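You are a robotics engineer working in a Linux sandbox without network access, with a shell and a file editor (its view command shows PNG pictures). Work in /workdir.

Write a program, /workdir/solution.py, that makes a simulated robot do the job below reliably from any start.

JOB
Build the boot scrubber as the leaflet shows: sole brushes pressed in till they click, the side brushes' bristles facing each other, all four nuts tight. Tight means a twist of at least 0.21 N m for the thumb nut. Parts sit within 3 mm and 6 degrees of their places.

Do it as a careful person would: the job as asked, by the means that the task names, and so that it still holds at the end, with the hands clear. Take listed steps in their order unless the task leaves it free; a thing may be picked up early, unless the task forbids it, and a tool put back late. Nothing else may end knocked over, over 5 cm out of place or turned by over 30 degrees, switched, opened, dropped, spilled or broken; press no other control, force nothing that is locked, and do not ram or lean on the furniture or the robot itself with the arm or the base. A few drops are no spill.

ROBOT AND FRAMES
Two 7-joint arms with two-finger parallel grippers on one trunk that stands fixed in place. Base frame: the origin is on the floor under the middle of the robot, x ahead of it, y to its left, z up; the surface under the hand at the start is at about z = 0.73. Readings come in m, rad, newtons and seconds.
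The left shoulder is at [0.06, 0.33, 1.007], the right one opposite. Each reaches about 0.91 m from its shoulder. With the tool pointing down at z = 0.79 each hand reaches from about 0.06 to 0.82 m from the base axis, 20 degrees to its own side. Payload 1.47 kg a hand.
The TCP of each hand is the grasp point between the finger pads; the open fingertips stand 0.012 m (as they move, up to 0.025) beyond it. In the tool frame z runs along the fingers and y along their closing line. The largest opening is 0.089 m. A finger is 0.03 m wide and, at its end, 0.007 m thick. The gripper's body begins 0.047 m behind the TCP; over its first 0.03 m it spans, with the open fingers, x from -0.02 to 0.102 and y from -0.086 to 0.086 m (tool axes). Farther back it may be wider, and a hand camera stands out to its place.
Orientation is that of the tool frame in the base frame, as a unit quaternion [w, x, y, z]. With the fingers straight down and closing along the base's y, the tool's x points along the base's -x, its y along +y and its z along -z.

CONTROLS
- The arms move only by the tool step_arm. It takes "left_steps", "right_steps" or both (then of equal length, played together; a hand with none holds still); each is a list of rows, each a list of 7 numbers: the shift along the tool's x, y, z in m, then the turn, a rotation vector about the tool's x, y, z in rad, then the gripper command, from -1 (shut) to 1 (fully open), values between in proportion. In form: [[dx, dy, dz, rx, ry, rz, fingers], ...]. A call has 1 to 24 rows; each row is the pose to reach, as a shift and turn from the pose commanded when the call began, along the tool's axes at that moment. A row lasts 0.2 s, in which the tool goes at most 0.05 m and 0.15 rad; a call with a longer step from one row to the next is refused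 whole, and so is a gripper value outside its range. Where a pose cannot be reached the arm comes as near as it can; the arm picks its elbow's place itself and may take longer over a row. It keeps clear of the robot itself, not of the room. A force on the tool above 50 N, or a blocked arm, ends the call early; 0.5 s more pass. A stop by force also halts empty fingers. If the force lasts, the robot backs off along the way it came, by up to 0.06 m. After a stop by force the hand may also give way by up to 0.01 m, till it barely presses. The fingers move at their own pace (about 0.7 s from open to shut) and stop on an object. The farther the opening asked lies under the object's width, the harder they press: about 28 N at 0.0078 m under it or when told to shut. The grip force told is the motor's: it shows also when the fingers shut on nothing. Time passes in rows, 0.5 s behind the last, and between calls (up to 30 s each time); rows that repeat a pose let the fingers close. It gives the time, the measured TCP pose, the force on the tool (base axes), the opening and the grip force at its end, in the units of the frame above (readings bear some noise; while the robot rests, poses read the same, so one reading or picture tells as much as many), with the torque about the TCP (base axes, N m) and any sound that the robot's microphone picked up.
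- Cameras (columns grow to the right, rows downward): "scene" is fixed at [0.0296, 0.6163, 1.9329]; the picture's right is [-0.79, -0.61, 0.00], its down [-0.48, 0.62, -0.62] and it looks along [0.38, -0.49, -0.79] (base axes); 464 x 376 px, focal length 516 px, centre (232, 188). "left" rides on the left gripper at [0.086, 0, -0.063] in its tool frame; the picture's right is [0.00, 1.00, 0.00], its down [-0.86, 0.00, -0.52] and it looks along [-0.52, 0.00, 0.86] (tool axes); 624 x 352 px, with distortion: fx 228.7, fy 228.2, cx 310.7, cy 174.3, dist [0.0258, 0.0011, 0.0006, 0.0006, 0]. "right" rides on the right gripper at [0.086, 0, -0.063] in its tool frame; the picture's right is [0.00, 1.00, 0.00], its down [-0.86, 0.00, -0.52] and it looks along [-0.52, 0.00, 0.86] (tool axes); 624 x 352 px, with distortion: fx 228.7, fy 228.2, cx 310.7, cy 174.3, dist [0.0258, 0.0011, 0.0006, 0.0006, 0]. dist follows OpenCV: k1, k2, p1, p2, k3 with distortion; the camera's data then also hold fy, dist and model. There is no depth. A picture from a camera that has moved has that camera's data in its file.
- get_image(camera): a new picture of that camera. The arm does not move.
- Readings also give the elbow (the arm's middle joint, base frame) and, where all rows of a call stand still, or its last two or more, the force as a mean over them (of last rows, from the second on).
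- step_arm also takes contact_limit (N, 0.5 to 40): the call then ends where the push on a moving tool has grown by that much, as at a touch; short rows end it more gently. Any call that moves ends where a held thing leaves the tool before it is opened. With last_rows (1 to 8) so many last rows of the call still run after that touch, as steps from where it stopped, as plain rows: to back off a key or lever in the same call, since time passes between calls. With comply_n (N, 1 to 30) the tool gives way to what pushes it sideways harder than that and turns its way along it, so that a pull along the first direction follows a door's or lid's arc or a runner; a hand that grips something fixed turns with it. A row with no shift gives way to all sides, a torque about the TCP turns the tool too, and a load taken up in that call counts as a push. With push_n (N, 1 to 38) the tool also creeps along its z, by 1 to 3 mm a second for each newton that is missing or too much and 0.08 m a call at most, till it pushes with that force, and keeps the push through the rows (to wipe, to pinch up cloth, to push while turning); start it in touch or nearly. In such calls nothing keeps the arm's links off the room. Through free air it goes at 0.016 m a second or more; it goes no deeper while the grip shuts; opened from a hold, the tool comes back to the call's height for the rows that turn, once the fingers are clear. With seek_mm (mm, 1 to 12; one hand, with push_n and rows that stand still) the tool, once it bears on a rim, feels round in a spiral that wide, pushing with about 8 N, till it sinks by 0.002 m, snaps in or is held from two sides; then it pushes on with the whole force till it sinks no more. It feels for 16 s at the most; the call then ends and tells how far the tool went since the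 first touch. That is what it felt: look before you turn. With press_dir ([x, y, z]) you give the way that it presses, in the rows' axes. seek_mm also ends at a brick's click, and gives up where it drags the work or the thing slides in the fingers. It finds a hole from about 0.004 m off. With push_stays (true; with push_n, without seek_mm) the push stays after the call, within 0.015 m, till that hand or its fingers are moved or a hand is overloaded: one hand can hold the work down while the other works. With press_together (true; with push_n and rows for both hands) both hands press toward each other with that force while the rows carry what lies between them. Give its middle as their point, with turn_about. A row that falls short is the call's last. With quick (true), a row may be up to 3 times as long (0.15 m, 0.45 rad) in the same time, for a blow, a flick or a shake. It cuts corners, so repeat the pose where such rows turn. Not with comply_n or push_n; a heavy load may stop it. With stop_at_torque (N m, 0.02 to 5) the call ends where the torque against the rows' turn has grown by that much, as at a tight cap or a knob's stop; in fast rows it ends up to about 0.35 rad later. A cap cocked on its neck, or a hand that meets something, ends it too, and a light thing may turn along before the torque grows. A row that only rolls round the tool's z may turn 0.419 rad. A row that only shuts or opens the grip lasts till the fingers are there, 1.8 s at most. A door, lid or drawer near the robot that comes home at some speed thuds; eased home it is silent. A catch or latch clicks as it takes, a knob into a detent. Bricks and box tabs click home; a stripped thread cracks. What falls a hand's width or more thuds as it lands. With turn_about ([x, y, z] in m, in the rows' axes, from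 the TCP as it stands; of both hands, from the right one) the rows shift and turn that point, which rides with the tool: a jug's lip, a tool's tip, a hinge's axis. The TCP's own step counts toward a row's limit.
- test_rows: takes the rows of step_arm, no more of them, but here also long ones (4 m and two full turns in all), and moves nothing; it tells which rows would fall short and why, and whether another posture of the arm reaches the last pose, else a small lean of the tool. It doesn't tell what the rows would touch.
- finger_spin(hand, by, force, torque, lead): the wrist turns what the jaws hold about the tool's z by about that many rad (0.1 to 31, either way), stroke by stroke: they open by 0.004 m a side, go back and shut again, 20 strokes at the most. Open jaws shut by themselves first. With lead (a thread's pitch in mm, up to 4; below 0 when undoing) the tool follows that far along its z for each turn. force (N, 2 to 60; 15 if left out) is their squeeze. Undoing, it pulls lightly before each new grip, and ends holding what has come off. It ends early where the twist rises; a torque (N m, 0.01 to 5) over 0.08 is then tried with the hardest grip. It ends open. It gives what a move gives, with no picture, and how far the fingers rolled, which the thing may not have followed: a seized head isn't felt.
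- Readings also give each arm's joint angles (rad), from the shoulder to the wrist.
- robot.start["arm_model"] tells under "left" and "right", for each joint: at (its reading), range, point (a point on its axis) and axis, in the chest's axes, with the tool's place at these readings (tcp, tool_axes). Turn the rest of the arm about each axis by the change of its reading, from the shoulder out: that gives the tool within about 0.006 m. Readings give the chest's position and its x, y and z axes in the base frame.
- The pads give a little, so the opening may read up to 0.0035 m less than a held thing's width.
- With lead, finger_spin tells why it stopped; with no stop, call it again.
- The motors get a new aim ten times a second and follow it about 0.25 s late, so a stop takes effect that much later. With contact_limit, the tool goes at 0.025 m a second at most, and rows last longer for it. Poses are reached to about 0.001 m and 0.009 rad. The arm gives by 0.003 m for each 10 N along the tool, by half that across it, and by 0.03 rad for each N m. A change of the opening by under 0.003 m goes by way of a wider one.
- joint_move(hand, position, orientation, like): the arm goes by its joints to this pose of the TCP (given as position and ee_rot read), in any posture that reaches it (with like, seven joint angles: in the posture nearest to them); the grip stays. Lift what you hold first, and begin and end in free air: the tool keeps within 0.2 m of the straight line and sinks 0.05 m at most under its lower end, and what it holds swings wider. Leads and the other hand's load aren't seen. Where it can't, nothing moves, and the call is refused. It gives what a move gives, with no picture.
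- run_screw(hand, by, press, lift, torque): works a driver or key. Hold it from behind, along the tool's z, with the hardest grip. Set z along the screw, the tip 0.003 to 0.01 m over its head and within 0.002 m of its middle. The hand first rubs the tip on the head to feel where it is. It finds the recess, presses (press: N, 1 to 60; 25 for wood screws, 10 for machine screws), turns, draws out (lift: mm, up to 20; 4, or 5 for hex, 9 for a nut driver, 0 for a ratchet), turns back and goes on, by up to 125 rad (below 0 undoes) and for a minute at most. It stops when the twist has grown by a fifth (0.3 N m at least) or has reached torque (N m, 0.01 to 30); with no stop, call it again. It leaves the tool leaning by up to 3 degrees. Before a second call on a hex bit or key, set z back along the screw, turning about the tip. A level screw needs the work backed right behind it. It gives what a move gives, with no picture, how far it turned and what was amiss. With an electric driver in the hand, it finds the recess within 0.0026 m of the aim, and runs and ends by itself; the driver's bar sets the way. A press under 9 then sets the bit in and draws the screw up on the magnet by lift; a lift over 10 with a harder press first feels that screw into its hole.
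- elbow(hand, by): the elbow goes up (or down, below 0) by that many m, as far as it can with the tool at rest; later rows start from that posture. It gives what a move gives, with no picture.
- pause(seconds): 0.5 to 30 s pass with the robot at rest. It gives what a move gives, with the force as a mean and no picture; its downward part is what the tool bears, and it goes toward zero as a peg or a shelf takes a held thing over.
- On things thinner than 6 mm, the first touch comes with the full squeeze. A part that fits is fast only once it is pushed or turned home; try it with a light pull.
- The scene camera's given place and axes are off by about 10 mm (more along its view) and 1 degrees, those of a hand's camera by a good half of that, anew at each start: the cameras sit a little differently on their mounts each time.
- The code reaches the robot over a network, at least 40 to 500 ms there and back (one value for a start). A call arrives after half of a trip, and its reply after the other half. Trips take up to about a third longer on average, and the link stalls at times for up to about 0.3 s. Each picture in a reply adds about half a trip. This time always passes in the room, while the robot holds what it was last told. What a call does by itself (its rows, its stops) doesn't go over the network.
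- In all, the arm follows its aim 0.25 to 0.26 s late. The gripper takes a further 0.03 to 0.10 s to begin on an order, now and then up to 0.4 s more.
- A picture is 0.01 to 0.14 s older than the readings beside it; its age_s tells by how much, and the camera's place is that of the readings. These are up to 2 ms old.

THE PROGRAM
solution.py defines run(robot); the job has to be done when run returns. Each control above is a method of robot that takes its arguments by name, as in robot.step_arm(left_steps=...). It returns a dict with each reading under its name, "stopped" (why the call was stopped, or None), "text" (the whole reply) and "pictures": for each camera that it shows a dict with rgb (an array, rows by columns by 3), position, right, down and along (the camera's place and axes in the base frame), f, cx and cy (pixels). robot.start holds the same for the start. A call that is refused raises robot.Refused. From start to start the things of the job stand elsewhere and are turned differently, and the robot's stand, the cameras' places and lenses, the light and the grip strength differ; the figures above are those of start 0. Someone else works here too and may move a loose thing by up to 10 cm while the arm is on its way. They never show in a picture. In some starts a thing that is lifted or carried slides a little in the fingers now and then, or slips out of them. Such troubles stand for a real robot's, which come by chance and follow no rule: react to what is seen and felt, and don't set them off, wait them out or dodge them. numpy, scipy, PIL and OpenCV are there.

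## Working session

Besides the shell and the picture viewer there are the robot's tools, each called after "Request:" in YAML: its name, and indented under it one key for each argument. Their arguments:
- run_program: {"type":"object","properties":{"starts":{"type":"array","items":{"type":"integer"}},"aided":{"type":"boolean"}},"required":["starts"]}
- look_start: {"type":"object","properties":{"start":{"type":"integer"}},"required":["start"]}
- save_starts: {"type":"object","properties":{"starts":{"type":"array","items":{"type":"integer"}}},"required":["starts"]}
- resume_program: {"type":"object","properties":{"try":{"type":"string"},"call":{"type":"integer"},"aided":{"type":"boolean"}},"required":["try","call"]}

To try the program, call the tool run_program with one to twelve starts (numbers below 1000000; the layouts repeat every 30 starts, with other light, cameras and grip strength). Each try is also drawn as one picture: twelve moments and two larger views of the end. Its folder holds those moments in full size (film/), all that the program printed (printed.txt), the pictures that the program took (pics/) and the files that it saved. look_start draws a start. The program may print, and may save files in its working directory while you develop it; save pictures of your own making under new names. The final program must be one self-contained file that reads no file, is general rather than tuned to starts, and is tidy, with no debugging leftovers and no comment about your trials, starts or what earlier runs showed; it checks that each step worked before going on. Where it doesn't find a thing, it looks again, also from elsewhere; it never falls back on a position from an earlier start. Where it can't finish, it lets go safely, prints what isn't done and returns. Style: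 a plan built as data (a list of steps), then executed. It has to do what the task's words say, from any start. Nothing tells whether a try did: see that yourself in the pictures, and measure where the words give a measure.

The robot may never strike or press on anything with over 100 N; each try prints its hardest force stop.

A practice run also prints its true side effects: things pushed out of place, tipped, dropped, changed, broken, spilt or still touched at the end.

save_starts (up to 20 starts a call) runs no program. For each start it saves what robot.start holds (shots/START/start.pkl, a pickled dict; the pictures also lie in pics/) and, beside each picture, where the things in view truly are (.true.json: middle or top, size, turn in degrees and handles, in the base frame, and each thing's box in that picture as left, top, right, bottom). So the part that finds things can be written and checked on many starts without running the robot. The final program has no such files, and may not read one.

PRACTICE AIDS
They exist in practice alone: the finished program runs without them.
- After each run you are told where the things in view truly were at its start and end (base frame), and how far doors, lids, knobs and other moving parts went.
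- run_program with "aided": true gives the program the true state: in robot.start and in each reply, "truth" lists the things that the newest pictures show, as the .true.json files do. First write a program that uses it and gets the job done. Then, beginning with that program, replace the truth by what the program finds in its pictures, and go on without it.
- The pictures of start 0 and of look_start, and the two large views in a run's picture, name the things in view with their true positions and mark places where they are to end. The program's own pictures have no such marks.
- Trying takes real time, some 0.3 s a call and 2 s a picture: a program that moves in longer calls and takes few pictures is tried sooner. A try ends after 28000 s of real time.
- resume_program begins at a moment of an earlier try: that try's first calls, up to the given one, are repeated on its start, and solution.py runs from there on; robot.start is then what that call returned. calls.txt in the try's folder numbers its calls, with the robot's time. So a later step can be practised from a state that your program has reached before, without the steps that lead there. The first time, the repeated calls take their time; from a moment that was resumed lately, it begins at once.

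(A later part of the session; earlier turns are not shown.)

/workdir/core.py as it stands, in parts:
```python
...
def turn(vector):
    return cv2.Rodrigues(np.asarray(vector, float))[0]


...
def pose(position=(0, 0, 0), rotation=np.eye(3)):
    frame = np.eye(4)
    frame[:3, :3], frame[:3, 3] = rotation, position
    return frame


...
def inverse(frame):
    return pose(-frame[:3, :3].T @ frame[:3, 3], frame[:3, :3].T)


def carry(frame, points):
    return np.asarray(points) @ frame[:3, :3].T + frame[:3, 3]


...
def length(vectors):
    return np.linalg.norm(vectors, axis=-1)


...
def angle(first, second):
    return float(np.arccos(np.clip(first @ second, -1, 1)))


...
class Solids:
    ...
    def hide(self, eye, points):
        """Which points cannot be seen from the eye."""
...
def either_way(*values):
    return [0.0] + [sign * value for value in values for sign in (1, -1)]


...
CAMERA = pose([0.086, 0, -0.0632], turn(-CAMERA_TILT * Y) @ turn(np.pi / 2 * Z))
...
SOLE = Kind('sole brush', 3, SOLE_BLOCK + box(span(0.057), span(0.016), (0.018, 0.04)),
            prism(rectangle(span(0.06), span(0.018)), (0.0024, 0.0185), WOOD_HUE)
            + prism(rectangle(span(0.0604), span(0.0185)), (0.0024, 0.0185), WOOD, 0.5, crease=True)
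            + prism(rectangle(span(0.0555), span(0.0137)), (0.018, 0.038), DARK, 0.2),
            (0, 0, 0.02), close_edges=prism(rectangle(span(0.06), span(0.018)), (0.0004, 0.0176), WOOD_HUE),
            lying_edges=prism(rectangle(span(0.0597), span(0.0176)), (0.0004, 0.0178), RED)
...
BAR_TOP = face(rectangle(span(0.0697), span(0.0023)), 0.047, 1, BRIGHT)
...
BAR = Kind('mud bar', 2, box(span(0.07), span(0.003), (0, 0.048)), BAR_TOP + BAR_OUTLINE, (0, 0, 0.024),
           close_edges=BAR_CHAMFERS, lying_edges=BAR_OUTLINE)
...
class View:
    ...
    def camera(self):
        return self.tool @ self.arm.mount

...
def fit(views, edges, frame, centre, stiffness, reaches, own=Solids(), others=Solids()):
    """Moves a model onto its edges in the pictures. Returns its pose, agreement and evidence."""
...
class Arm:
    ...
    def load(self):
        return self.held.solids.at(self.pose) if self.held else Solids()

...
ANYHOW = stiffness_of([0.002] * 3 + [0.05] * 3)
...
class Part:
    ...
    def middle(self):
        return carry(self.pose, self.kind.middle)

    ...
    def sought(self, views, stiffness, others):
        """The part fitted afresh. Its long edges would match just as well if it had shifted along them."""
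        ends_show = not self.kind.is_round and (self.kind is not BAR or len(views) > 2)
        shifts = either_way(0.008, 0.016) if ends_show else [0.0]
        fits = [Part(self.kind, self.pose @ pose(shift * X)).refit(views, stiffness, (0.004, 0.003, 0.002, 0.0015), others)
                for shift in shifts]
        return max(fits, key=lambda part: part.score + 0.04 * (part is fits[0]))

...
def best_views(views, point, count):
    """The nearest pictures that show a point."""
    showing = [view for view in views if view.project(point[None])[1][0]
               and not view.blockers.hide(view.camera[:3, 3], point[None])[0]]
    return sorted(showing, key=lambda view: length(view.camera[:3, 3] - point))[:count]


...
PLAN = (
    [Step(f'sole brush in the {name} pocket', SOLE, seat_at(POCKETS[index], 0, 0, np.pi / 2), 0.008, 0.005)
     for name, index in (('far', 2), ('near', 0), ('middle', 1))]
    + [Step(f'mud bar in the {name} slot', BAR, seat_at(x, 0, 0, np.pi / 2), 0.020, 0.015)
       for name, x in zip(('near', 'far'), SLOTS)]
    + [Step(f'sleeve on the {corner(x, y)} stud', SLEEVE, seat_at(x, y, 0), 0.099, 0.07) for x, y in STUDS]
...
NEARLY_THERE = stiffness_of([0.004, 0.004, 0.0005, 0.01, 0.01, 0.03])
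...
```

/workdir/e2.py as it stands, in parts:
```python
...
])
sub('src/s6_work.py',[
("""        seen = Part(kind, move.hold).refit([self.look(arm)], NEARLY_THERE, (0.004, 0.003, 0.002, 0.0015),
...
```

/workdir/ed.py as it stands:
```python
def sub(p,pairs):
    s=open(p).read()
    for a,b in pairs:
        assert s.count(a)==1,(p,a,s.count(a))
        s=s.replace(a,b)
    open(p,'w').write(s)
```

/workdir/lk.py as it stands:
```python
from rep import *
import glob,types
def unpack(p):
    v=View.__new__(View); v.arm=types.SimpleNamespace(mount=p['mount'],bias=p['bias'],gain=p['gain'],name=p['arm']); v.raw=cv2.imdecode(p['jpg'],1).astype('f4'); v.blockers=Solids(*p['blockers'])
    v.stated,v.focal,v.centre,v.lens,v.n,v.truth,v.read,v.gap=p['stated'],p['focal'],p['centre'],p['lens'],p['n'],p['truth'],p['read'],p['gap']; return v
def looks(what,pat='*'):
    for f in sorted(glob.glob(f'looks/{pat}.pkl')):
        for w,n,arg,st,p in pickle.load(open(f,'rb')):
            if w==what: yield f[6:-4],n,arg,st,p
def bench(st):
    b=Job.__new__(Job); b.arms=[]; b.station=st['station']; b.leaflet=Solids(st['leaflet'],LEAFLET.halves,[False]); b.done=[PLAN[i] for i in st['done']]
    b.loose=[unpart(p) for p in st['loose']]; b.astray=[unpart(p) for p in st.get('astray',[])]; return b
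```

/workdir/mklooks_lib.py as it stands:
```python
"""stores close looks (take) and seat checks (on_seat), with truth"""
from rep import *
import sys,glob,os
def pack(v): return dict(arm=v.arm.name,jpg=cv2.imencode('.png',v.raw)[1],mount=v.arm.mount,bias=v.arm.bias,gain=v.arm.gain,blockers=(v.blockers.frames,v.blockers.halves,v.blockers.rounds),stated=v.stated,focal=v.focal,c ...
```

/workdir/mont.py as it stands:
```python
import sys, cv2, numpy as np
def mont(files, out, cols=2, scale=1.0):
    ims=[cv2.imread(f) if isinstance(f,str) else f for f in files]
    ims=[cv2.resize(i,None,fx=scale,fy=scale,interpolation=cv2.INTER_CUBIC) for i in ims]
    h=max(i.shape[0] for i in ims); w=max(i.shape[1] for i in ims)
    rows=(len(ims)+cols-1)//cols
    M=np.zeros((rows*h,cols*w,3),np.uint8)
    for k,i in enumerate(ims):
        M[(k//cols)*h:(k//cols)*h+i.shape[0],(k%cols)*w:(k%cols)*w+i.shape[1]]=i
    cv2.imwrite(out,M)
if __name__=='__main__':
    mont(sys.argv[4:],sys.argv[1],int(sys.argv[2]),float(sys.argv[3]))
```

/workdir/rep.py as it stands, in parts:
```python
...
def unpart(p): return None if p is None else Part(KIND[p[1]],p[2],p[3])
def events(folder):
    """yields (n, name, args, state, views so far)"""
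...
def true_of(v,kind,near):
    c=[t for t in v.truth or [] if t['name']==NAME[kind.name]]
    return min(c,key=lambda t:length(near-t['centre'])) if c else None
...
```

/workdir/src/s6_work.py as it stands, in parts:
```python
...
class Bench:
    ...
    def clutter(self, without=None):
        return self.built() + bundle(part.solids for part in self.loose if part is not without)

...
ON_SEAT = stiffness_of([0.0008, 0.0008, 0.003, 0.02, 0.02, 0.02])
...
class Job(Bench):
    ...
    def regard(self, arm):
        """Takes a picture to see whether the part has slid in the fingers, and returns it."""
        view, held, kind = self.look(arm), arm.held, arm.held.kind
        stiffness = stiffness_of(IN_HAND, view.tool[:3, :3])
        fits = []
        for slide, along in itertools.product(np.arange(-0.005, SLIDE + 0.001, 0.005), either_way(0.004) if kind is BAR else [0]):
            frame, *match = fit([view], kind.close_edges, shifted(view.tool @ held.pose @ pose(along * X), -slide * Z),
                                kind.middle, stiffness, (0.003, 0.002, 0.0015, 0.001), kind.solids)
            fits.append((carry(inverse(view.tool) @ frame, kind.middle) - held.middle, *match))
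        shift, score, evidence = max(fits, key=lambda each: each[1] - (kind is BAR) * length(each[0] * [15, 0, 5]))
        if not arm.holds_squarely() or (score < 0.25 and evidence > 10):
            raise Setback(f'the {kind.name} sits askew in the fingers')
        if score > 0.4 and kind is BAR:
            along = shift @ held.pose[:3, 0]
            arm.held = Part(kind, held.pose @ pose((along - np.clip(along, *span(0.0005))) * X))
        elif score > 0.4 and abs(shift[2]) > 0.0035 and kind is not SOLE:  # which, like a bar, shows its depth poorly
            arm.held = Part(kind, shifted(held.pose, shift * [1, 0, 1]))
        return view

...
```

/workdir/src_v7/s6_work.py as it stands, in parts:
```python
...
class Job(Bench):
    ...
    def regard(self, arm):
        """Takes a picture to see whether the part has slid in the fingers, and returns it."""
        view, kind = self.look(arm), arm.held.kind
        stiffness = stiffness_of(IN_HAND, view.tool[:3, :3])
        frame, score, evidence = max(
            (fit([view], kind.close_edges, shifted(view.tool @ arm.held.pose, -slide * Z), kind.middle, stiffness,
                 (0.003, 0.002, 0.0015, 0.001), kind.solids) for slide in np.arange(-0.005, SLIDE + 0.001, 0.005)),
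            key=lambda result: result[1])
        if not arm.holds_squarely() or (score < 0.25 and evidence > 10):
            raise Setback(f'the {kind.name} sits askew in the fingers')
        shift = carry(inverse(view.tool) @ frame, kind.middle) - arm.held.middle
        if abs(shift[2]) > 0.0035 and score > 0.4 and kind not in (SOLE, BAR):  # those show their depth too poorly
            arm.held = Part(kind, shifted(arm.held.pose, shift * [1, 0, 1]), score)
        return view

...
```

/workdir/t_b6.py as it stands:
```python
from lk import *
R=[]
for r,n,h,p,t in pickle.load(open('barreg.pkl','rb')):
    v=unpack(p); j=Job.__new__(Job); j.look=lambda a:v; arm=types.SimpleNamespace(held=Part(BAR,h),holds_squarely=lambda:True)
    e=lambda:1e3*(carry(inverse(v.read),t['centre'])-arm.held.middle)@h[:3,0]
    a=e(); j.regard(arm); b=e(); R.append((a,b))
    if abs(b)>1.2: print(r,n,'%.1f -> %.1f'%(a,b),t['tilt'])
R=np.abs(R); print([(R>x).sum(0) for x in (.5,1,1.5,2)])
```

```bash
cd /workdir && export OMP_NUM_THREADS=1 OPENBLAS_NUM_THREADS=1 && cat > e.py <<'E'
from ed import sub
sub('src/s6_work.py',[("each[1] - (kind is BAR) * length(each[0] * [15, 0, 5]))","each[1] - 5 * (kind is BAR) * length(each[0]))"),
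("""        if score > 0.4 and kind is BAR:
""","""        if score > 0.4 and kind is BAR and abs((inverse(held.pose) @ CAMERA)[0, 3]) > 0.078:  # its end face shows
"""),
("""and kind is not SOLE:  # which, like a bar, shows its depth poorly""","""and kind not in (SOLE, BAR):  # those show their depth too poorly""")])
E
python e.py; python t_b6.py; cat > mkseat.py <<'E'
"""stores all multi-view seat checks of bars"""
from rep import *
import sys,glob
from mklooks_lib import pack
out=[]
for f in sorted(x for g in sys.argv[1:] for x in glob.glob(f'runs/{g}*/rec.pkl')):
    ev,views,arms=events(f[:-8]); k0=0
    for i,(n,name,args,st,k) in enumerate(ev):
        if name=='>survey': k0=k
        if name=='>on_seat' and PLAN[args[0][1]].kind is BAR:
            sv=ev[i-1][1]=='<survey'; c=carry(st['station'],PLAN[args[0][1]].seat[:3,3])
            V=best_views(views[k0:k],c,6) if sv else views[k-len(args[1]):k]
            if not V: continue
            t=min((t for v in V for t in [true_of(v,BAR,c)] if t),key=lambda t:length(c-t['centre']),default=None)
            out.append((f[5:-8],n,args[0][1],st,sv,[pack(v) for v in V],t,ev[i+1][2]))
pickle.dump(out,open('barseat.pkl','wb'))
E
python mkseat.py 019 021; cat > t_b8.py <<'E'
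from lk import *
for run,n,i,st,sv,P,t,res in pickle.load(open('barseat.pkl','rb')):
    b=bench(st); V=[unpack(p) for p in P][:4]; seat=b.station@PLAN[i].seat; c=carry(seat,BAR.middle); d=1e3*length(c-t['centre']) if t else 999
    if d>30: continue
    r=[]
    for E in (np.array(BAR_TOP),BAR.edges):
      for p in either_way(.15):
        f,s,e=fit(V,E,seat@pose(abs(p)*.07*Z,turn(p*Y)),BAR.middle,ON_SEAT if p==0 else ANYHOW,(.003,.002,.0015),BAR.solids,b.clutter()); r.append('%.2f/%d'%(s,np.degrees(angle(f[:3,2],Z))))
      r.append('|')
    print(run[:3],run[9:],n,'survey' if sv else 'check',len(V),'d%.0f t%d'%(d,t['tilt']),res is not None,*r)
E
python t_b8.py
```

```text
014_27 237 1.6 -> 1.6 1
019_107 163 -8.9 -> -5.0 0
019_107 188 -0.9 -> 1.4 0
019_114 118 -14.8 -> -14.8 0
019_123 182 -1.6 -> -1.6 0
021_180 229 2.1 -> 1.2 0
021_184 235 -2.1 -> -1.4 1
021_186 238 1.7 -> 1.3 0
021_186 418 1.9 -> 1.6 180
021_188 540 -1.3 -> -1.3 179
021_190 341 2.0 -> 1.2 0
[array([60, 46]), array([28, 13]), array([19,  5]), array([9, 2])]
019 100 218 check 1 d0 t0 True 0.68/0 0.67/8 0.77/9 | 0.71/0 0.73/7 0.77/11 |
019 104 125 check 1 d0 t0 True 0.67/0 0.56/8 0.52/9 | 0.61/0 0.64/11 0.46/9 |
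019 104 200 check 1 d1 t0 True 0.71/0 0.67/8 0.73/9 | 0.75/0 0.68/8 0.63/9 |
019 107 176 check 1 d13 t9 True 0.56/0 0.55/8 0.59/9 | 0.65/0 0.61/6 0.66/7 |
019 107 196 check 1 d0 t0 True 0.71/0 0.72/10 0.59/7 | 0.60/0 0.69/9 0.51/10 |
019 112 191 check 1 d0 t0 True 0.74/0 0.66/10 0.60/7 | 0.59/0 0.65/10 0.47/6 |
019 114 134 check 1 d14 t11 False 0.23/0 0.21/8 0.21/8 | 0.33/0 0.32/5 0.25/5 |
019 114 167 survey 4 d14 t11 False 0.32/0 0.20/9 0.19/6 | 0.35/1 0.28/7 0.27/7 |
019 114 190 check 1 d0 t0 True 0.82/0 0.66/7 0.69/9 | 0.65/0 0.64/9 0.67/10 |
019 114 422 check 1 d12 t9 True 0.55/0 0.54/9 0.50/9 | 0.58/1 0.58/7 0.66/7 |
019 123 169 check 1 d0 t0 True 0.64/0 0.56/8 0.50/8 | 0.59/0 0.56/7 0.44/8 |
019 123 190 check 1 d1 t0 True 0.80/0 0.73/8 0.75/8 | 0.80/0 0.73/8 0.74/7 |
019 125 124 check 1 d0 t0 True 0.74/0 0.77/9 0.63/8 | 0.69/0 0.60/10 0.57/8 |
019 125 189 check 1 d1 t0 True 0.76/0 0.70/8 0.76/8 | 0.77/0 0.74/9 0.67/8 |
019 139 128 check 1 d1 t0 True 0.75/0 0.66/8 0.61/8 | 0.67/0 0.59/8 0.51/8 |
019 139 197 check 1 d1 t0 True 0.72/0 0.67/8 0.72/8 | 0.73/0 0.69/8 0.74/8 |
019 146 178 check 1 d1 t0 True 0.70/0 0.63/9 0.70/8 | 0.68/0 0.68/8 0.66/9 |
019 146 228 check 1 d0 t0 True 0.85/0 0.81/8 0.70/8 | 0.76/0 0.74/11 0.59/10 |
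019 150 179 survey 4 d26 t0 False 0.07/1 0.06/7 0.08/7 | 0.21/2 0.20/7 0.18/6 |
019 150 202 check 1 d0 t0 True 0.60/0 0.56/9 0.67/9 | 0.63/0 0.65/8 0.72/9 |
019 158 177 check 1 d16 t9 True 0.65/0 0.63/7 0.65/8 | 0.69/0 0.64/7 0.71/7 |
019 71 130 check 1 d12 t9 False 0.76/0 0.60/8 0.59/8 | 0.59/0 0.62/8 0.57/7 |
019 71 163 survey 4 d12 t9 False 0.46/2 0.76/9 0.82/8 | 0.41/1 0.58/9 0.36/5 |
019 71 181 check 1 d0 t0 True 0.59/0 0.55/8 0.47/8 | 0.56/1 0.46/8 0.45/5 |
021 180 213 check 4 d1 t0 True 0.78/0 0.77/2 0.74/2 | 0.68/0 0.47/4 0.42/5 |
021 180 247 check 4 d1 t0 True 0.82/0 0.29/9 0.31/8 | 0.64/0 0.33/10 0.31/11 |
021 183 202 check 4 d0 t0 True 0.82/0 0.78/0 0.79/0 | 0.67/0 0.37/7 0.42/5 |
021 183 249 survey 4 d21 t68 False 0.23/0 0.12/10 0.12/10 | 0.27/2 0.19/9 0.18/10 |
021 183 271 survey 4 d21 t68 False 0.25/2 0.41/6 0.40/13 | 0.27/0 0.37/6 0.41/11 |
021 183 293 survey 2 d21 t68 False 0.28/0 0.27/8 0.22/8 | 0.47/1 0.35/8 0.36/8 |
021 183 315 survey 4 d21 t68 False 0.21/0 0.19/8 0.18/9 | 0.40/1 0.28/9 0.30/9 |
021 183 337 survey 4 d21 t68 False 0.28/3 0.40/7 0.41/12 | 0.27/0 0.38/6 0.42/11 |
021 183 359 survey 2 d21 t68 False 0.28/0 0.27/9 0.22/8 | 0.46/1 0.35/6 0.36/9 |
021 183 381 survey 4 d21 t68 False 0.20/0 0.19/8 0.34/8 | 0.39/1 0.29/9 0.31/10 |
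021 183 403 survey 4 d21 t68 False 0.26/2 0.42/6 0.40/12 | 0.28/0 0.38/6 0.41/11 |
021 184 225 check 4 d1 t0 True 0.76/0 0.54/2 0.70/1 | 0.67/0 0.46/5 0.34/7 |
021 184 253 check 4 d1 t0 True 0.81/0 0.34/9 0.39/8 | 0.65/1 0.36/10 0.36/10 |
021 186 255 check 4 d1 t0 True 0.77/0 0.75/1 0.74/1 | 0.66/0 0.45/4 0.39/6 |
021 186 434 check 4 d1 t180 True 0.85/0 0.57/1 0.61/2 | 0.68/0 0.34/7 0.30/8 |
021 188 243 survey 4 d21 t90 False 0.08/1 0.08/10 0.05/9 | 0.13/3 0.10/6 0.11/6 |
021 188 283 survey 4 d21 t90 False 0.14/1 0.13/8 0.14/9 | 0.21/2 0.20/8 0.20/8 |
021 188 315 survey 4 d21 t90 False 0.05/0 0.06/9 0.07/8 | 0.16/1 0.11/5 0.17/7 |
021 188 373 check 4 d10 t171 False 0.34/2 0.69/8 0.66/6 | 0.36/0 0.53/9 0.32/5 |
021 188 403 survey 4 d10 t171 False 0.85/7 0.87/9 0.91/8 | 0.39/1 0.57/8 0.32/2 |
021 188 433 check 4 d1 t180 True 0.74/0 0.74/0 0.70/0 | 0.63/0 0.38/6 0.35/9 |
021 188 556 check 4 d1 t180 True 0.77/0 0.53/3 0.37/7 | 0.59/0 0.34/9 0.36/9 |
021 190 263 check 4 d1 t0 True 0.79/0 0.75/0 0.79/0 | 0.64/0 0.43/6 0.35/7 |
021 190 360 check 4 d11 t9 False 0.67/6 0.76/7 0.74/8 | 0.49/3 0.36/3 0.49/8 |
021 190 390 survey 4 d11 t9 False 0.61/6 0.53/4 0.67/8 | 0.44/1 0.37/4 0.54/8 |
021 190 422 survey 4 d10 t9 False 0.54/0 0.37/10 0.49/16 | 0.45/1 0.38/8 0.36/9 |
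021 190 454 survey 2 d10 t9 True 0.85/0 0.85/8 0.30/9 | 0.68/2 0.44/11 0.39/10 |
021 191 224 check 4 d0 t0 True 0.79/0 0.77/0 0.75/1 | 0.64/0 0.37/7 0.35/8 |
021 191 300 check 4 d0 t0 True 0.72/0 0.36/9 0.31/9 | 0.57/0 0.31/10 0.31/10 |
021 196 237 check 4 d1 t0 True 0.76/0 0.74/0 0.72/0 | 0.65/0 0.41/5 0.39/5 |
021 196 312 check 4 d1 t0 True 0.77/0 0.56/2 0.57/3 | 0.62/0 0.31/9 0.34/8 |
021 202 269 check 4 d1 t0 True 0.77/0 0.76/1 0.78/0 | 0.65/0 0.40/6 0.41/5 |
021 202 355 check 4 d1 t0 True 0.84/0 0.59/1 0.75/1 | 0.68/0 0.49/5 0.32/10 |
021 203 316 check 4 d0 t0 True 0.82/0 0.76/1 0.77/1 | 0.68/0 0.48/4 0.41/5 |
021 203 343 check 4 d0 t0 True 0.82/0 0.37/8 0.36/6 | 0.65/1 0.37/10 0.36/8 |
021 204 175 check 4 d1 t0 True 0.76/0 0.76/0 0.73/0 | 0.64/0 0.41/5 0.37/6 |
021 204 248 check 4 d0 t0 True 0.73/0 0.35/8 0.35/6 | 0.64/0 0.38/9 0.34/10 |
021 207 254 check 4 d0 t0 True 0.76/0 0.63/2 0.68/1 | 0.66/0 0.41/8 0.38/7 |
021 207 326 check 4 d0 t0 True 0.82/0 0.28/8 0.33/8 | 0.69/0 0.37/10 0.34/10 |
```

```bash
cd /workdir && export OMP_NUM_THREADS=1 OPENBLAS_NUM_THREADS=1 && cat > t_h.py <<'E'
from lk import *
for run,n,mv,st,p in looks('take','0[12][019]*'):
    part=unpart(mv[2]); k=part.kind; b=bench(st); v=unpack(p)
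    own=min((q for q in b.loose if q.kind is k),key=lambda q:length(q.middle-part.middle)); o=b.clutter(without=own)
    h=o.hide(v.camera[:3,3],carry(part.pose,k.skin)).mean()
    if h<.25: continue
    t=true_of(v,k,part.middle); s=Part(k,mv[3]).sought([v],NEARLY_THERE,o)
    print(run,n,k.name,'hidden %.2f mid %d score %.2f prior %.2f'%(h,o.hide(v.camera[:3,3],part.middle[None])[0],s.score,part.score),t and 'err %.1f -> %.1f'%(1e3*length(part.middle-t['centre']),1e3*length(s.middle-t['centre'])))
E
python t_h.py; for r in 183 184 191 188 207 203; do echo == $r; cut -c1-150 runs/021_start$r/printed.txt | uniq -c; done
```

```text
019_146 339 sleeve hidden 0.43 mid 0 score 0.69 prior 0.78 err 1.4 -> 1.5
021_184 868 thumb nut hidden 0.82 mid 1 score 0.53 prior 0.66 err 0.4 -> 1.2
021_191 876 thumb nut hidden 1.00 mid 1 score 0.00 prior 0.87 err 0.6 -> 0.6
021_191 963 thumb nut hidden 0.95 mid 1 score 0.47 prior 0.84 err 0.9 -> 2.6
== 183
      1 drop sole brush call 53
      1 Setback with the sole brush in the far pocket: dropped.
      1 drop mud bar call 215
      1 Setback with the mud bar in the far slot: dropped.
      7 Setback with the mud bar in the far slot: no hand can get at a mud bar.
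      1 FAILED 4 call 403
      1 done 4
      1 clock 990.7 wall 1318
== 184
      1 drop sole brush call 96
      1 Setback with the sole brush in the middle pocket: dropped.
      1 drop mud bar call 159
      1 Setback with the mud bar in the near slot: dropped.
      1 drop sleeve call 327
      1 Setback with the sleeve on the near right stud: dropped.
      1 drop side brush call 418
      1 Setback with the right side brush on its studs: dropped.
      1 drop thumb nut call 482
      1 Setback with the thumb nut tight on the far left stud: dropped.
      1 Setback with the thumb nut tight on the far right stud: the part slipped from the right hand.
      1 Setback with the thumb nut tight on the near right stud: no loose thumb nut is in sight.
      1 Setback with the thumb nut tight on the near right stud: the part slipped from the left hand.
      1 done 15
      1 clock 2348.1 wall 1888
== 191
      1 drop sole brush call 97
      1 Setback with the sole brush in the middle pocket: dropped.
      1 drop mud bar call 160
      1 Setback with the mud bar in the near slot: dropped.
      2 Setback with the sleeve on the near left stud: the part slipped from the left hand.
      1 Setback with the sleeve on the far right stud: the part slipped from the right hand.
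      1 drop sleeve call 490
      1 Setback with the sleeve on the near right stud: dropped.
      1 Setback with the sleeve on the near right stud: the sleeve sits askew in the fingers.
      1 drop side brush call 603
      1 Setback with the left side brush on its studs: dropped.
      1 drop thumb nut call 693
      1 Setback with the thumb nut tight on the far left stud: dropped.
      1 Setback with the thumb nut tight on the near right stud: the fingers met something on their way to the thumb nut.
      1 Setback with the thumb nut tight on the near right stud: the thumb nut is not where it was seen.
      1 Setback with the thumb nut tight on the near right stud: the fingers met something on their way to the thumb nut.
      1 Setback with the thumb nut tight on the near right stud: the thumb nut is not where it was seen.
      3 Setback with the thumb nut tight on the near right stud: the fingers met something on their way to the thumb nut.
      1 Setback with the thumb nut tight on the near right stud: the thumb nut is not where it was seen.
      1 FAILED 14 call 1020
      1 done 14
      1 clock 2208.1 wall 1831
== 188
      1 drop sole brush call 75
      1 Setback with the sole brush in the near pocket: dropped.
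      1 drop mud bar call 210
      1 Setback with the mud bar in the near slot: dropped.
      1 Setback with the mud bar in the near slot: the part slipped from the right hand.
      1 Setback with the mud bar in the near slot: the fingers met something on their way to the mud bar.
      1 Setback with the mud bar in the near slot: the mud bar is not seen in its place.
      1 drop sleeve call 588
      1 Setback with the sleeve on the near left stud: dropped.
      1 Setback with the sleeve on the far right stud: the part slipped from the right hand.
      2 Setback with the sleeve on the near right stud: the sleeve is not where it was seen.
      1 Setback with the sleeve on the near right stud: the sleeve sits askew in the fingers.
      1 drop side brush call 895
      1 Setback with the left side brush on its studs: dropped.
      1 Setback with the left side brush on its studs: the part slipped from the right hand.
      1 Setback with the right side brush on its studs: the side brush has slid, or met something on its way.
      1 drop thumb nut call 1068
      1 Setback with the thumb nut tight on the far left stud: dropped.
      1 Setback with the thumb nut tight on the near right stud: the part slipped from the right hand.
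      1 CAP
      1 clock 3001.3 wall 2705
== 207
      1 drop sole brush call 52
      1 Setback with the sole brush in the far pocket: dropped.
      1 Setback with the sole brush in the middle pocket: the fingers met something on their way to the sole brush.
      1 drop mud bar call 265
      1 Setback with the mud bar in the far slot: dropped.
      1 drop sleeve call 362
      1 Setback with the sleeve on the far left stud: dropped.
      1 drop side brush call 501
      1 Setback with the left side brush on its studs: dropped.
      1 Setback with the left side brush on its studs: the side brush is not where it was seen.
      1 drop thumb nut call 709
      1 Setback with the thumb nut tight on the far right stud: dropped.
      1 Setback with the thumb nut tight on the near right stud: the part slipped from the left hand.
      1 done 15
      1 clock 2466.9 wall 2064
== 203
      1 drop sole brush call 76
      1 Setback with the sole brush in the near pocket: dropped.
      1 drop mud bar call 248
      1 Setback with the mud bar in the near slot: dropped.
      1 drop sleeve call 372
      1 Setback with the sleeve on the near left stud: dropped.
      1 Setback with the sleeve on the near right stud: the part slipped from the left hand.
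      1 drop side brush call 526
      1 Setback with the left side brush on its studs: dropped.
      1 Setback with the thumb nut tight on the far left stud: the part slipped from the left hand.
      1 drop thumb nut call 682
      1 Setback with the thumb nut tight on the near left stud: dropped.
      1 done 15
      1 clock 2120.1 wall 1712
```

```bash
cd /workdir && export OMP_NUM_THREADS=1 OPENBLAS_NUM_THREADS=1 && cat pv.py tr.py | head -40; python dump.py 021_start191 820 900 | cut -c1-170 | grep -v -E 'joint_move|tour|circle' | head -70
```

```text
import sys,glob,cv2,pickle,functools
from mont import mont
@functools.cache
def pics(s):
    n=0; out={}
    for name,kw,rep,t in pickle.load(open(f'runs/{s}/rec.pkl','rb')):
        if name not in('note','start'): n+=1
        if name=='get_image': out[n]=list(rep['pictures'].values())[0]['rgb']
    return out
if __name__=='__main__':
    ims=[]
    for a in sys.argv[3:]:
        s,ns=a.split(':'); F=pics(s.replace('_','_start'))
        for n in ns.split(','):
            k=min(k for k in F if k>=int(n)); im=cv2.imdecode(F[k],1)[...,::-1].copy(); cv2.putText(im,f'{s}:{k}',(5,20),0,.6,(0,255,255),2); ims.append(im)
    mont(ims,'v/a.png',int(sys.argv[1]),float(sys.argv[2]))
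"""tr.py run kindprefix from to : changes of the truth"""
import pickle,sys,numpy as np
n=0; seen={}
for name,kw,rep,t in pickle.load(open(f'runs/{sys.argv[1]}/rec.pkl','rb')):
    if name=='note': continue
    if name!='start': n+=1
    if n>int(sys.argv[4]): break
    for x in rep.get('truth') or []:
        if sys.argv[2]=='-' or sys.argv[2] in x['name']:
            k=(x['name'],np.array(x['centre']),x['tilt'],x['yaw'])
            if not any(o[0]==k[0] and np.abs(o[1]-k[1]).max()<.0025 and abs(o[2]-k[2])<4 for o in seen.values()):
                seen[len(seen)]=k
                if n>=int(sys.argv[3]): print(n,x['name'],x['centre'],'yaw',x['yaw'],'tilt',x['tilt'])
820 joint r 1776.2 [ 596.  -124.1  895.6] F [-0.2  0.3 -0.4] g88.7  
821 step_ r 1777.7 [ 593.6 -124.4  849.1] F [ 0.  -0.1  0.8] g43.1  
822 pic right
    !take the thumb nut is not where it was seen 
    >take_stock  
823 step_ r 1779.2 [ 595.7 -123.   907.4] F [-0.6  0.3 -0.8] g43.1  
    >survey  
824 joint r 1781.4 [ 300.1 -359.8 1220.5] F [-0.2 -0.1 -0.3] g43.1  
825 joint l 1786.7 [ 495.6   46.6 1000.1] F [-0.1 -0.2  0. ] g88.9  
826 pic left
827 joint l 1788.5 [384.6 326.7 999.3] F [ 0.7 -0.8  0. ] g88.9  
828 pic left
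829 joint l 1793.4 [545.4 256.5 999.8] F [ 0.4  1.4 -0.9] g88.9  
830 pic left
831 joint l 1796.0 [265.7  26.1 999.9] F [ 0.7 -0.2  0. ] g88.9  
832 pic left
833 joint l 1797.9 [ 322.3  262.4 1000.1] F [-0.2 -0.2 -0.7] g88.9  
834 pic left
835 step_ r 1799.5 [ 300.3 -359.8 1220.3] F [0.3 1.1 0.9] g88.7  
836 joint l 1801.9 [ 300.5  360.1 1220.1] F [ 0.3 -0.1 -0.5] g88.9  
837 joint r 1807.0 [ 495.9 -153.  1000.4] F [ 0.1 -0.4  0.4] g88.7  
838 pic right
839 joint r 1808.7 [ 385.6 -433.8  999.8] F [ 0.  -0.6  0. ] g88.7  
840 pic right
841 joint r 1813.3 [ 545.3 -363.   999.8] F [ 0.7  0.1 -0.2] g88.7  
842 pic right
843 joint r 1815.2 [ 265.  -133.7  999.9] F [-0.5 -0.1 -0.3] g88.7  
844 pic right
845 joint r 1817.3 [ 321.7 -398.   999.7] F [ 0.5 -0.9  0.1] g88.7  
846 pic right
    <survey  
    >on_seat  
    <on_seat None 
    >find_loose  
    <find_loose  
    <take_stock  
    >take  
847 joint r 1838.9 [ 595.3 -123.9  896.6] F [-0.2  0.8 -0.2] g88.7  
848 step_ r 1840.5 [ 596.  -124.1  848.5] F [0.  0.7 0.1] g39.5  
849 pic right
850 step_ r 1842.5 [ 587.7 -132.9  815.1] F [0.3 0.5 0.1] g39.5 {'contact_limit': 6} 
851 step_ r 1845.4 [ 582.7 -136.6  785.6] F [0.9 0.5 0.5] g39.5 {'contact_limit': 6} stopped in row 9 (right hand): TOUCH
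852 step_ r 1847.4 [ 594.7 -124.3  848.6] F [0.3 0.2 0.3] g39.5  
    !take the fingers met something on their way to the thumb nut 
    >take_stock  
853 step_ r 1848.7 [ 594.5 -124.2  906.9] F [ 0.   0.2 -0.4] g39.5  
    >survey  
854 joint r 1854.6 [ 299.8 -360.4 1220.1] F [-0.1  0.1  0.7] g39.5  
855 joint l 1860.3 [565.1 106.8 999.8] F [-0.5 -0.4 -0.6] g88.9  
856 pic left
857 joint l 1862.2 [ 454.9  386.9 1000.3] F [-0.3  0.7  0. ] g88.9  
858 pic left
859 joint l 1866.9 [615.6 316.7 999.9] F [0.3 0.1 0. ] g88.9  
860 pic left
861 joint l 1868.8 [335.4  86.4 999.2] F [-0.5 -0.1  0. ] g88.9  
862 pic left
863 joint l 1870.7 [334.8 336.6 999.5] F [ 0.   0.3 -0.6] g88.9  
864 pic left
865 step_ r 1872.4 [ 300.2 -360.1 1219.9] F [ 0.6 -0.2 -1.4] g89.0  
866 joint l 1874.1 [ 300.1  359.8 1220.2] F [-0.2 -0.3  0.3] g88.9  
867 joint r 1879.6 [ 565.4 -213.1  999.9] F [ 0.9 -0.2  0. ] g89.0  
868 pic right
869 joint r 1881.8 [ 456.7 -492.1 1000.3] F [0.5 0.1 0.3] g89.0  
870 pic right
871 joint r 1887.2 [ 615.1 -423.2 1000.2] F [ 0.2 -0.9 -0.1] g89.0  
872 pic right
873 joint r 1889.3 [ 334.4 -193.5 1000. ] F [ 0.  -0.1 -0.4] g89.0  
874 pic right
875 joint r 1891.3 [ 334.5 -444.4  999.7] F [-0.4 -0.3 -1.3] g89.0  
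876 pic right
```

```bash
cd /workdir && export OMP_NUM_THREADS=1 OPENBLAS_NUM_THREADS=1 && python pv.py 3 1.0 021_191:838,849,822 021_183:243,245,247 021_184:783,785,868; python tr.py 021_start191 'thumb' 700 1020;python tr.py 021_start183 'mud' 200 400; python tr.py 021_start184 'thumb' 480 1020; cat slips.py
```

```text
734 thumb nut [0.406, -0.251, 0.77] yaw 82.0 tilt 1
735 thumb nut [0.587, -0.215, 0.766] yaw 115.0 tilt 1
736 thumb nut [0.557, -0.057, 0.852] yaw 150.0 tilt 1
737 thumb nut [0.53, 0.04, 0.877] yaw 163.0 tilt 1
739 thumb nut [0.53, 0.04, 0.871] yaw 163.0 tilt 1
742 thumb nut [0.531, 0.038, 0.867] yaw 163.0 tilt 1
743 thumb nut [0.531, 0.037, 0.858] yaw 155.0 tilt 1
744 thumb nut [0.53, 0.037, 0.852] yaw 156.0 tilt 0
755 thumb nut [0.485, -0.378, 0.767] yaw 24.0 tilt 0
756 thumb nut [0.472, -0.283, 0.769] yaw 24.0 tilt 0
757 thumb nut [0.459, -0.188, 0.799] yaw 24.0 tilt 0
758 thumb nut [0.447, -0.097, 0.859] yaw 92.0 tilt 0
759 thumb nut [0.42, -0.006, 0.859] yaw -174.0 tilt 0
760 thumb nut [0.401, 0.038, 0.876] yaw -127.0 tilt 0
762 thumb nut [0.4, 0.037, 0.872] yaw -127.0 tilt 0
765 thumb nut [0.4, 0.035, 0.866] yaw -127.0 tilt 0
766 thumb nut [0.401, 0.036, 0.859] yaw -127.0 tilt 0
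767 thumb nut [0.4, 0.037, 0.852] yaw -127.0 tilt 0
778 thumb nut [0.47, -0.446, 0.775] yaw -158.0 tilt 1
779 thumb nut [0.554, -0.298, 0.768] yaw -158.0 tilt 1
780 thumb nut [0.531, -0.149, 0.877] yaw -158.0 tilt 1
781 thumb nut [0.53, -0.149, 0.872] yaw -158.0 tilt 1
783 thumb nut [0.531, -0.145, 0.871] yaw -158.0 tilt 1
784 thumb nut [0.53, -0.145, 0.866] yaw -158.0 tilt 1
785 thumb nut [0.53, -0.147, 0.852] yaw -158.0 tilt 0
209 mud bar [0.532, -0.255, 0.798] yaw -90.0 tilt 0
210 mud bar [0.605, -0.154, 0.822] yaw -31.0 tilt 1
211 mud bar [0.668, -0.045, 0.828] yaw 51.0 tilt 1
212 mud bar [0.682, 0.029, 0.812] yaw 90.0 tilt 0
213 mud bar [0.678, 0.028, 0.813] yaw 91.0 tilt 7
215 mud bar [0.668, 0.034, 0.771] yaw 90.0 tilt 68
480 thumb nut [0.561, -0.09, 0.849] yaw 108.0 tilt 1
481 thumb nut [0.546, -0.028, 0.852] yaw 108.0 tilt 1
482 thumb nut [0.567, -0.043, 0.76] yaw -1.0 tilt 180
553 thumb nut [0.272, -0.104, 0.768] yaw 4.0 tilt 0
554 thumb nut [0.292, -0.02, 0.766] yaw 4.0 tilt 0
555 thumb nut [0.31, 0.063, 0.768] yaw 4.0 tilt 0
556 thumb nut [0.36, 0.094, 0.845] yaw 47.0 tilt 0
557 thumb nut [0.438, 0.067, 0.915] yaw 137.0 tilt 0
558 thumb nut [0.52, 0.041, 0.915] yaw -129.0 tilt 0
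559 thumb nut [0.531, 0.038, 0.915] yaw -117.0 tilt 0
560 thumb nut [0.531, 0.038, 0.871] yaw -117.0 tilt 0
563 thumb nut [0.53, 0.036, 0.866] yaw -116.0 tilt 0
564 thumb nut [0.529, 0.035, 0.859] yaw -116.0 tilt 0
565 thumb nut [0.53, 0.037, 0.852] yaw -116.0 tilt 0
576 thumb nut [0.256, -0.518, 0.781] yaw 85.0 tilt 1
577 thumb nut [0.305, -0.339, 0.766] yaw 144.0 tilt 1
578 thumb nut [0.354, -0.157, 0.862] yaw -132.0 tilt 1
579 thumb nut [0.395, 0.02, 0.91] yaw -66.0 tilt 1
580 thumb nut [0.398, 0.035, 0.911] yaw -66.0 tilt 1
582 thumb nut [0.399, 0.036, 0.871] yaw -66.0 tilt 1
585 thumb nut [0.4, 0.036, 0.866] yaw -65.0 tilt 1
586 thumb nut [0.4, 0.036, 0.859] yaw -65.0 tilt 1
587 thumb nut [0.4, 0.037, 0.852] yaw -67.0 tilt 0
598 thumb nut [0.233, -0.303, 0.765] yaw -97.0 tilt 90
599 thumb nut [0.298, -0.146, 0.8] yaw -170.0 tilt 90
600 thumb nut [0.3, 0.009, 0.904] yaw 179.0 tilt 90
601 thumb nut [0.289, 0.065, 0.904] yaw 179.0 tilt 90
603 thumb nut [0.289, 0.064, 0.768] yaw 179.0 tilt 90
604 thumb nut [0.289, 0.063, 0.756] yaw 179.0 tilt 90
676 thumb nut [0.292, 0.062, 0.756] yaw -175.0 tilt 90
745 thumb nut [0.291, 0.061, 0.904] yaw -175.0 tilt 90
746 thumb nut [0.308, 0.041, 0.903] yaw 155.0 tilt 53
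747 thumb nut [0.293, -0.017, 0.903] yaw 111.0 tilt 11
748 thumb nut [0.291, -0.025, 0.903] yaw 111.0 tilt 11
750 thumb nut [0.289, -0.025, 0.767] yaw 112.0 tilt 12
751 thumb nut [0.288, -0.025, 0.753] yaw 112.0 tilt 12
752 thumb nut [0.287, -0.025, 0.75] yaw 112.0 tilt 0
822 thumb nut [0.286, -0.025, 0.898] yaw 112.0 tilt 1
823 thumb nut [0.335, -0.047, 0.898] yaw 18.0 tilt 1
824 thumb nut [0.382, -0.068, 0.899] yaw -77.0 tilt 1
825 thumb nut [0.43, -0.093, 0.915] yaw -127.0 tilt 1
826 thumb nut [0.478, -0.119, 0.915] yaw -127.0 tilt 1
827 thumb nut [0.526, -0.145, 0.91] yaw -127.0 tilt 1
828 thumb nut [0.53, -0.147, 0.911] yaw -127.0 tilt 1
829 thumb nut [0.53, -0.146, 0.872] yaw -127.0 tilt 1
832 thumb nut [0.531, -0.145, 0.866] yaw -128.0 tilt 1
833 thumb nut [0.532, -0.145, 0.859] yaw -128.0 tilt 1
834 thumb nut [0.53, -0.147, 0.852] yaw -128.0 tilt 0
876 thumb nut [0.566, -0.043, 0.824] yaw -1.0 tilt 180
877 thumb nut [0.585, 0.066, 0.779] yaw -1.0 tilt 180
878 thumb nut [0.568, 0.138, 0.766] yaw -1.0 tilt 180
879 thumb nut [0.456, 0.108, 0.78] yaw -69.0 tilt 180
880 thumb nut [0.343, 0.079, 0.8] yaw -163.0 tilt 180
881 thumb nut [0.288, 0.065, 0.766] yaw 149.0 tilt 180
883 thumb nut [0.289, 0.065, 0.762] yaw 149.0 tilt 180
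884 thumb nut [0.288, 0.066, 0.75] yaw 149.0 tilt 180
926 thumb nut [0.287, 0.008, 0.75] yaw 137.0 tilt 180
965 thumb nut [0.288, 0.009, 0.767] yaw 136.0 tilt 179
966 thumb nut [0.351, -0.14, 0.863] yaw 166.0 tilt 179
967 thumb nut [0.401, -0.147, 0.876] yaw 166.0 tilt 179
968 thumb nut [0.401, -0.147, 0.871] yaw 166.0 tilt 179
971 thumb nut [0.401, -0.147, 0.867] yaw 166.0 tilt 179
972 thumb nut [0.401, -0.147, 0.858] yaw 166.0 tilt 179
973 thumb nut [0.4, -0.147, 0.845] yaw 164.0 tilt 180
import pickle,sys,glob,numpy as np
np.set_printoptions(suppress=True,linewidth=200,precision=0)
N={'sole brush':'sole brush','mud bar':'mud bar','sleeve':'spacer sleeve','side brush':'side brush','thumb nut':'thumb nut'}
for f in sorted(glob.glob(f'runs/{sys.argv[1]}_*/rec.pkl')):
    log=pickle.load(open(f,'rb')); n=0; hist=[]; picks=0
    for i,(name,kw,rep,t) in enumerate(log):
        if name=='note':
            if kw[0]=='>take': mv=kw[1][0]; k0=n; picks+=1
            continue
        if name!='start': n+=1
        if 'left_position' in rep: hist.append((n,name,rep))
        if 'left the tool' in (rep.get('stopped') or ''):
            a=mv[1]; p=lambda r:np.array(r[a+'_position'])*1e3
            g=[h for h in hist if h[0]>k0 and h[2][a+'_grip_force']>5]
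            print(f.split('/')[1][4:],'pick',picks,mv[2][1],'call',n,name,'from',mv[2][2][:3,3]*1e3,'grip at',p(g[0][2]) if g else None,'F%.0f'%g[0][2][a+'_grip_force'] if g else '','prev',p(hist[-2][2]),'stop',p(rep),'dt %.1f/%.1f'%(rep['clock']-hist[-2][2]['clock'],rep['clock']-g[0][2]['clock'] if g else 0),'gap %.1f'%(rep[a+'_finger_gap']*1e3),[l for l in rep['text'].split('\n') if l.startswith('heard')])
            before=[np.array(p[2])[:3,3] for p in [x for x in log[:i] if x[0]=='note'][-1][1][2]['loose']]
            seen=[]
            for e in log[i:i+70]:
                for t in e[2].get('truth') or []:
                    if t['name']==N[mv[2][1]]:
                        k=(tuple(np.round(np.array(t['centre'])*1e3).astype(int).tolist()),t['tilt'])
                        if k not in seen and all(np.hypot(*(b[:2]-t['centre'][:2]))>.02 for b in before): seen.append(k)
            print('      then',seen[:6])
    print(f.split('/')[1][4:],'picks',picks)
```

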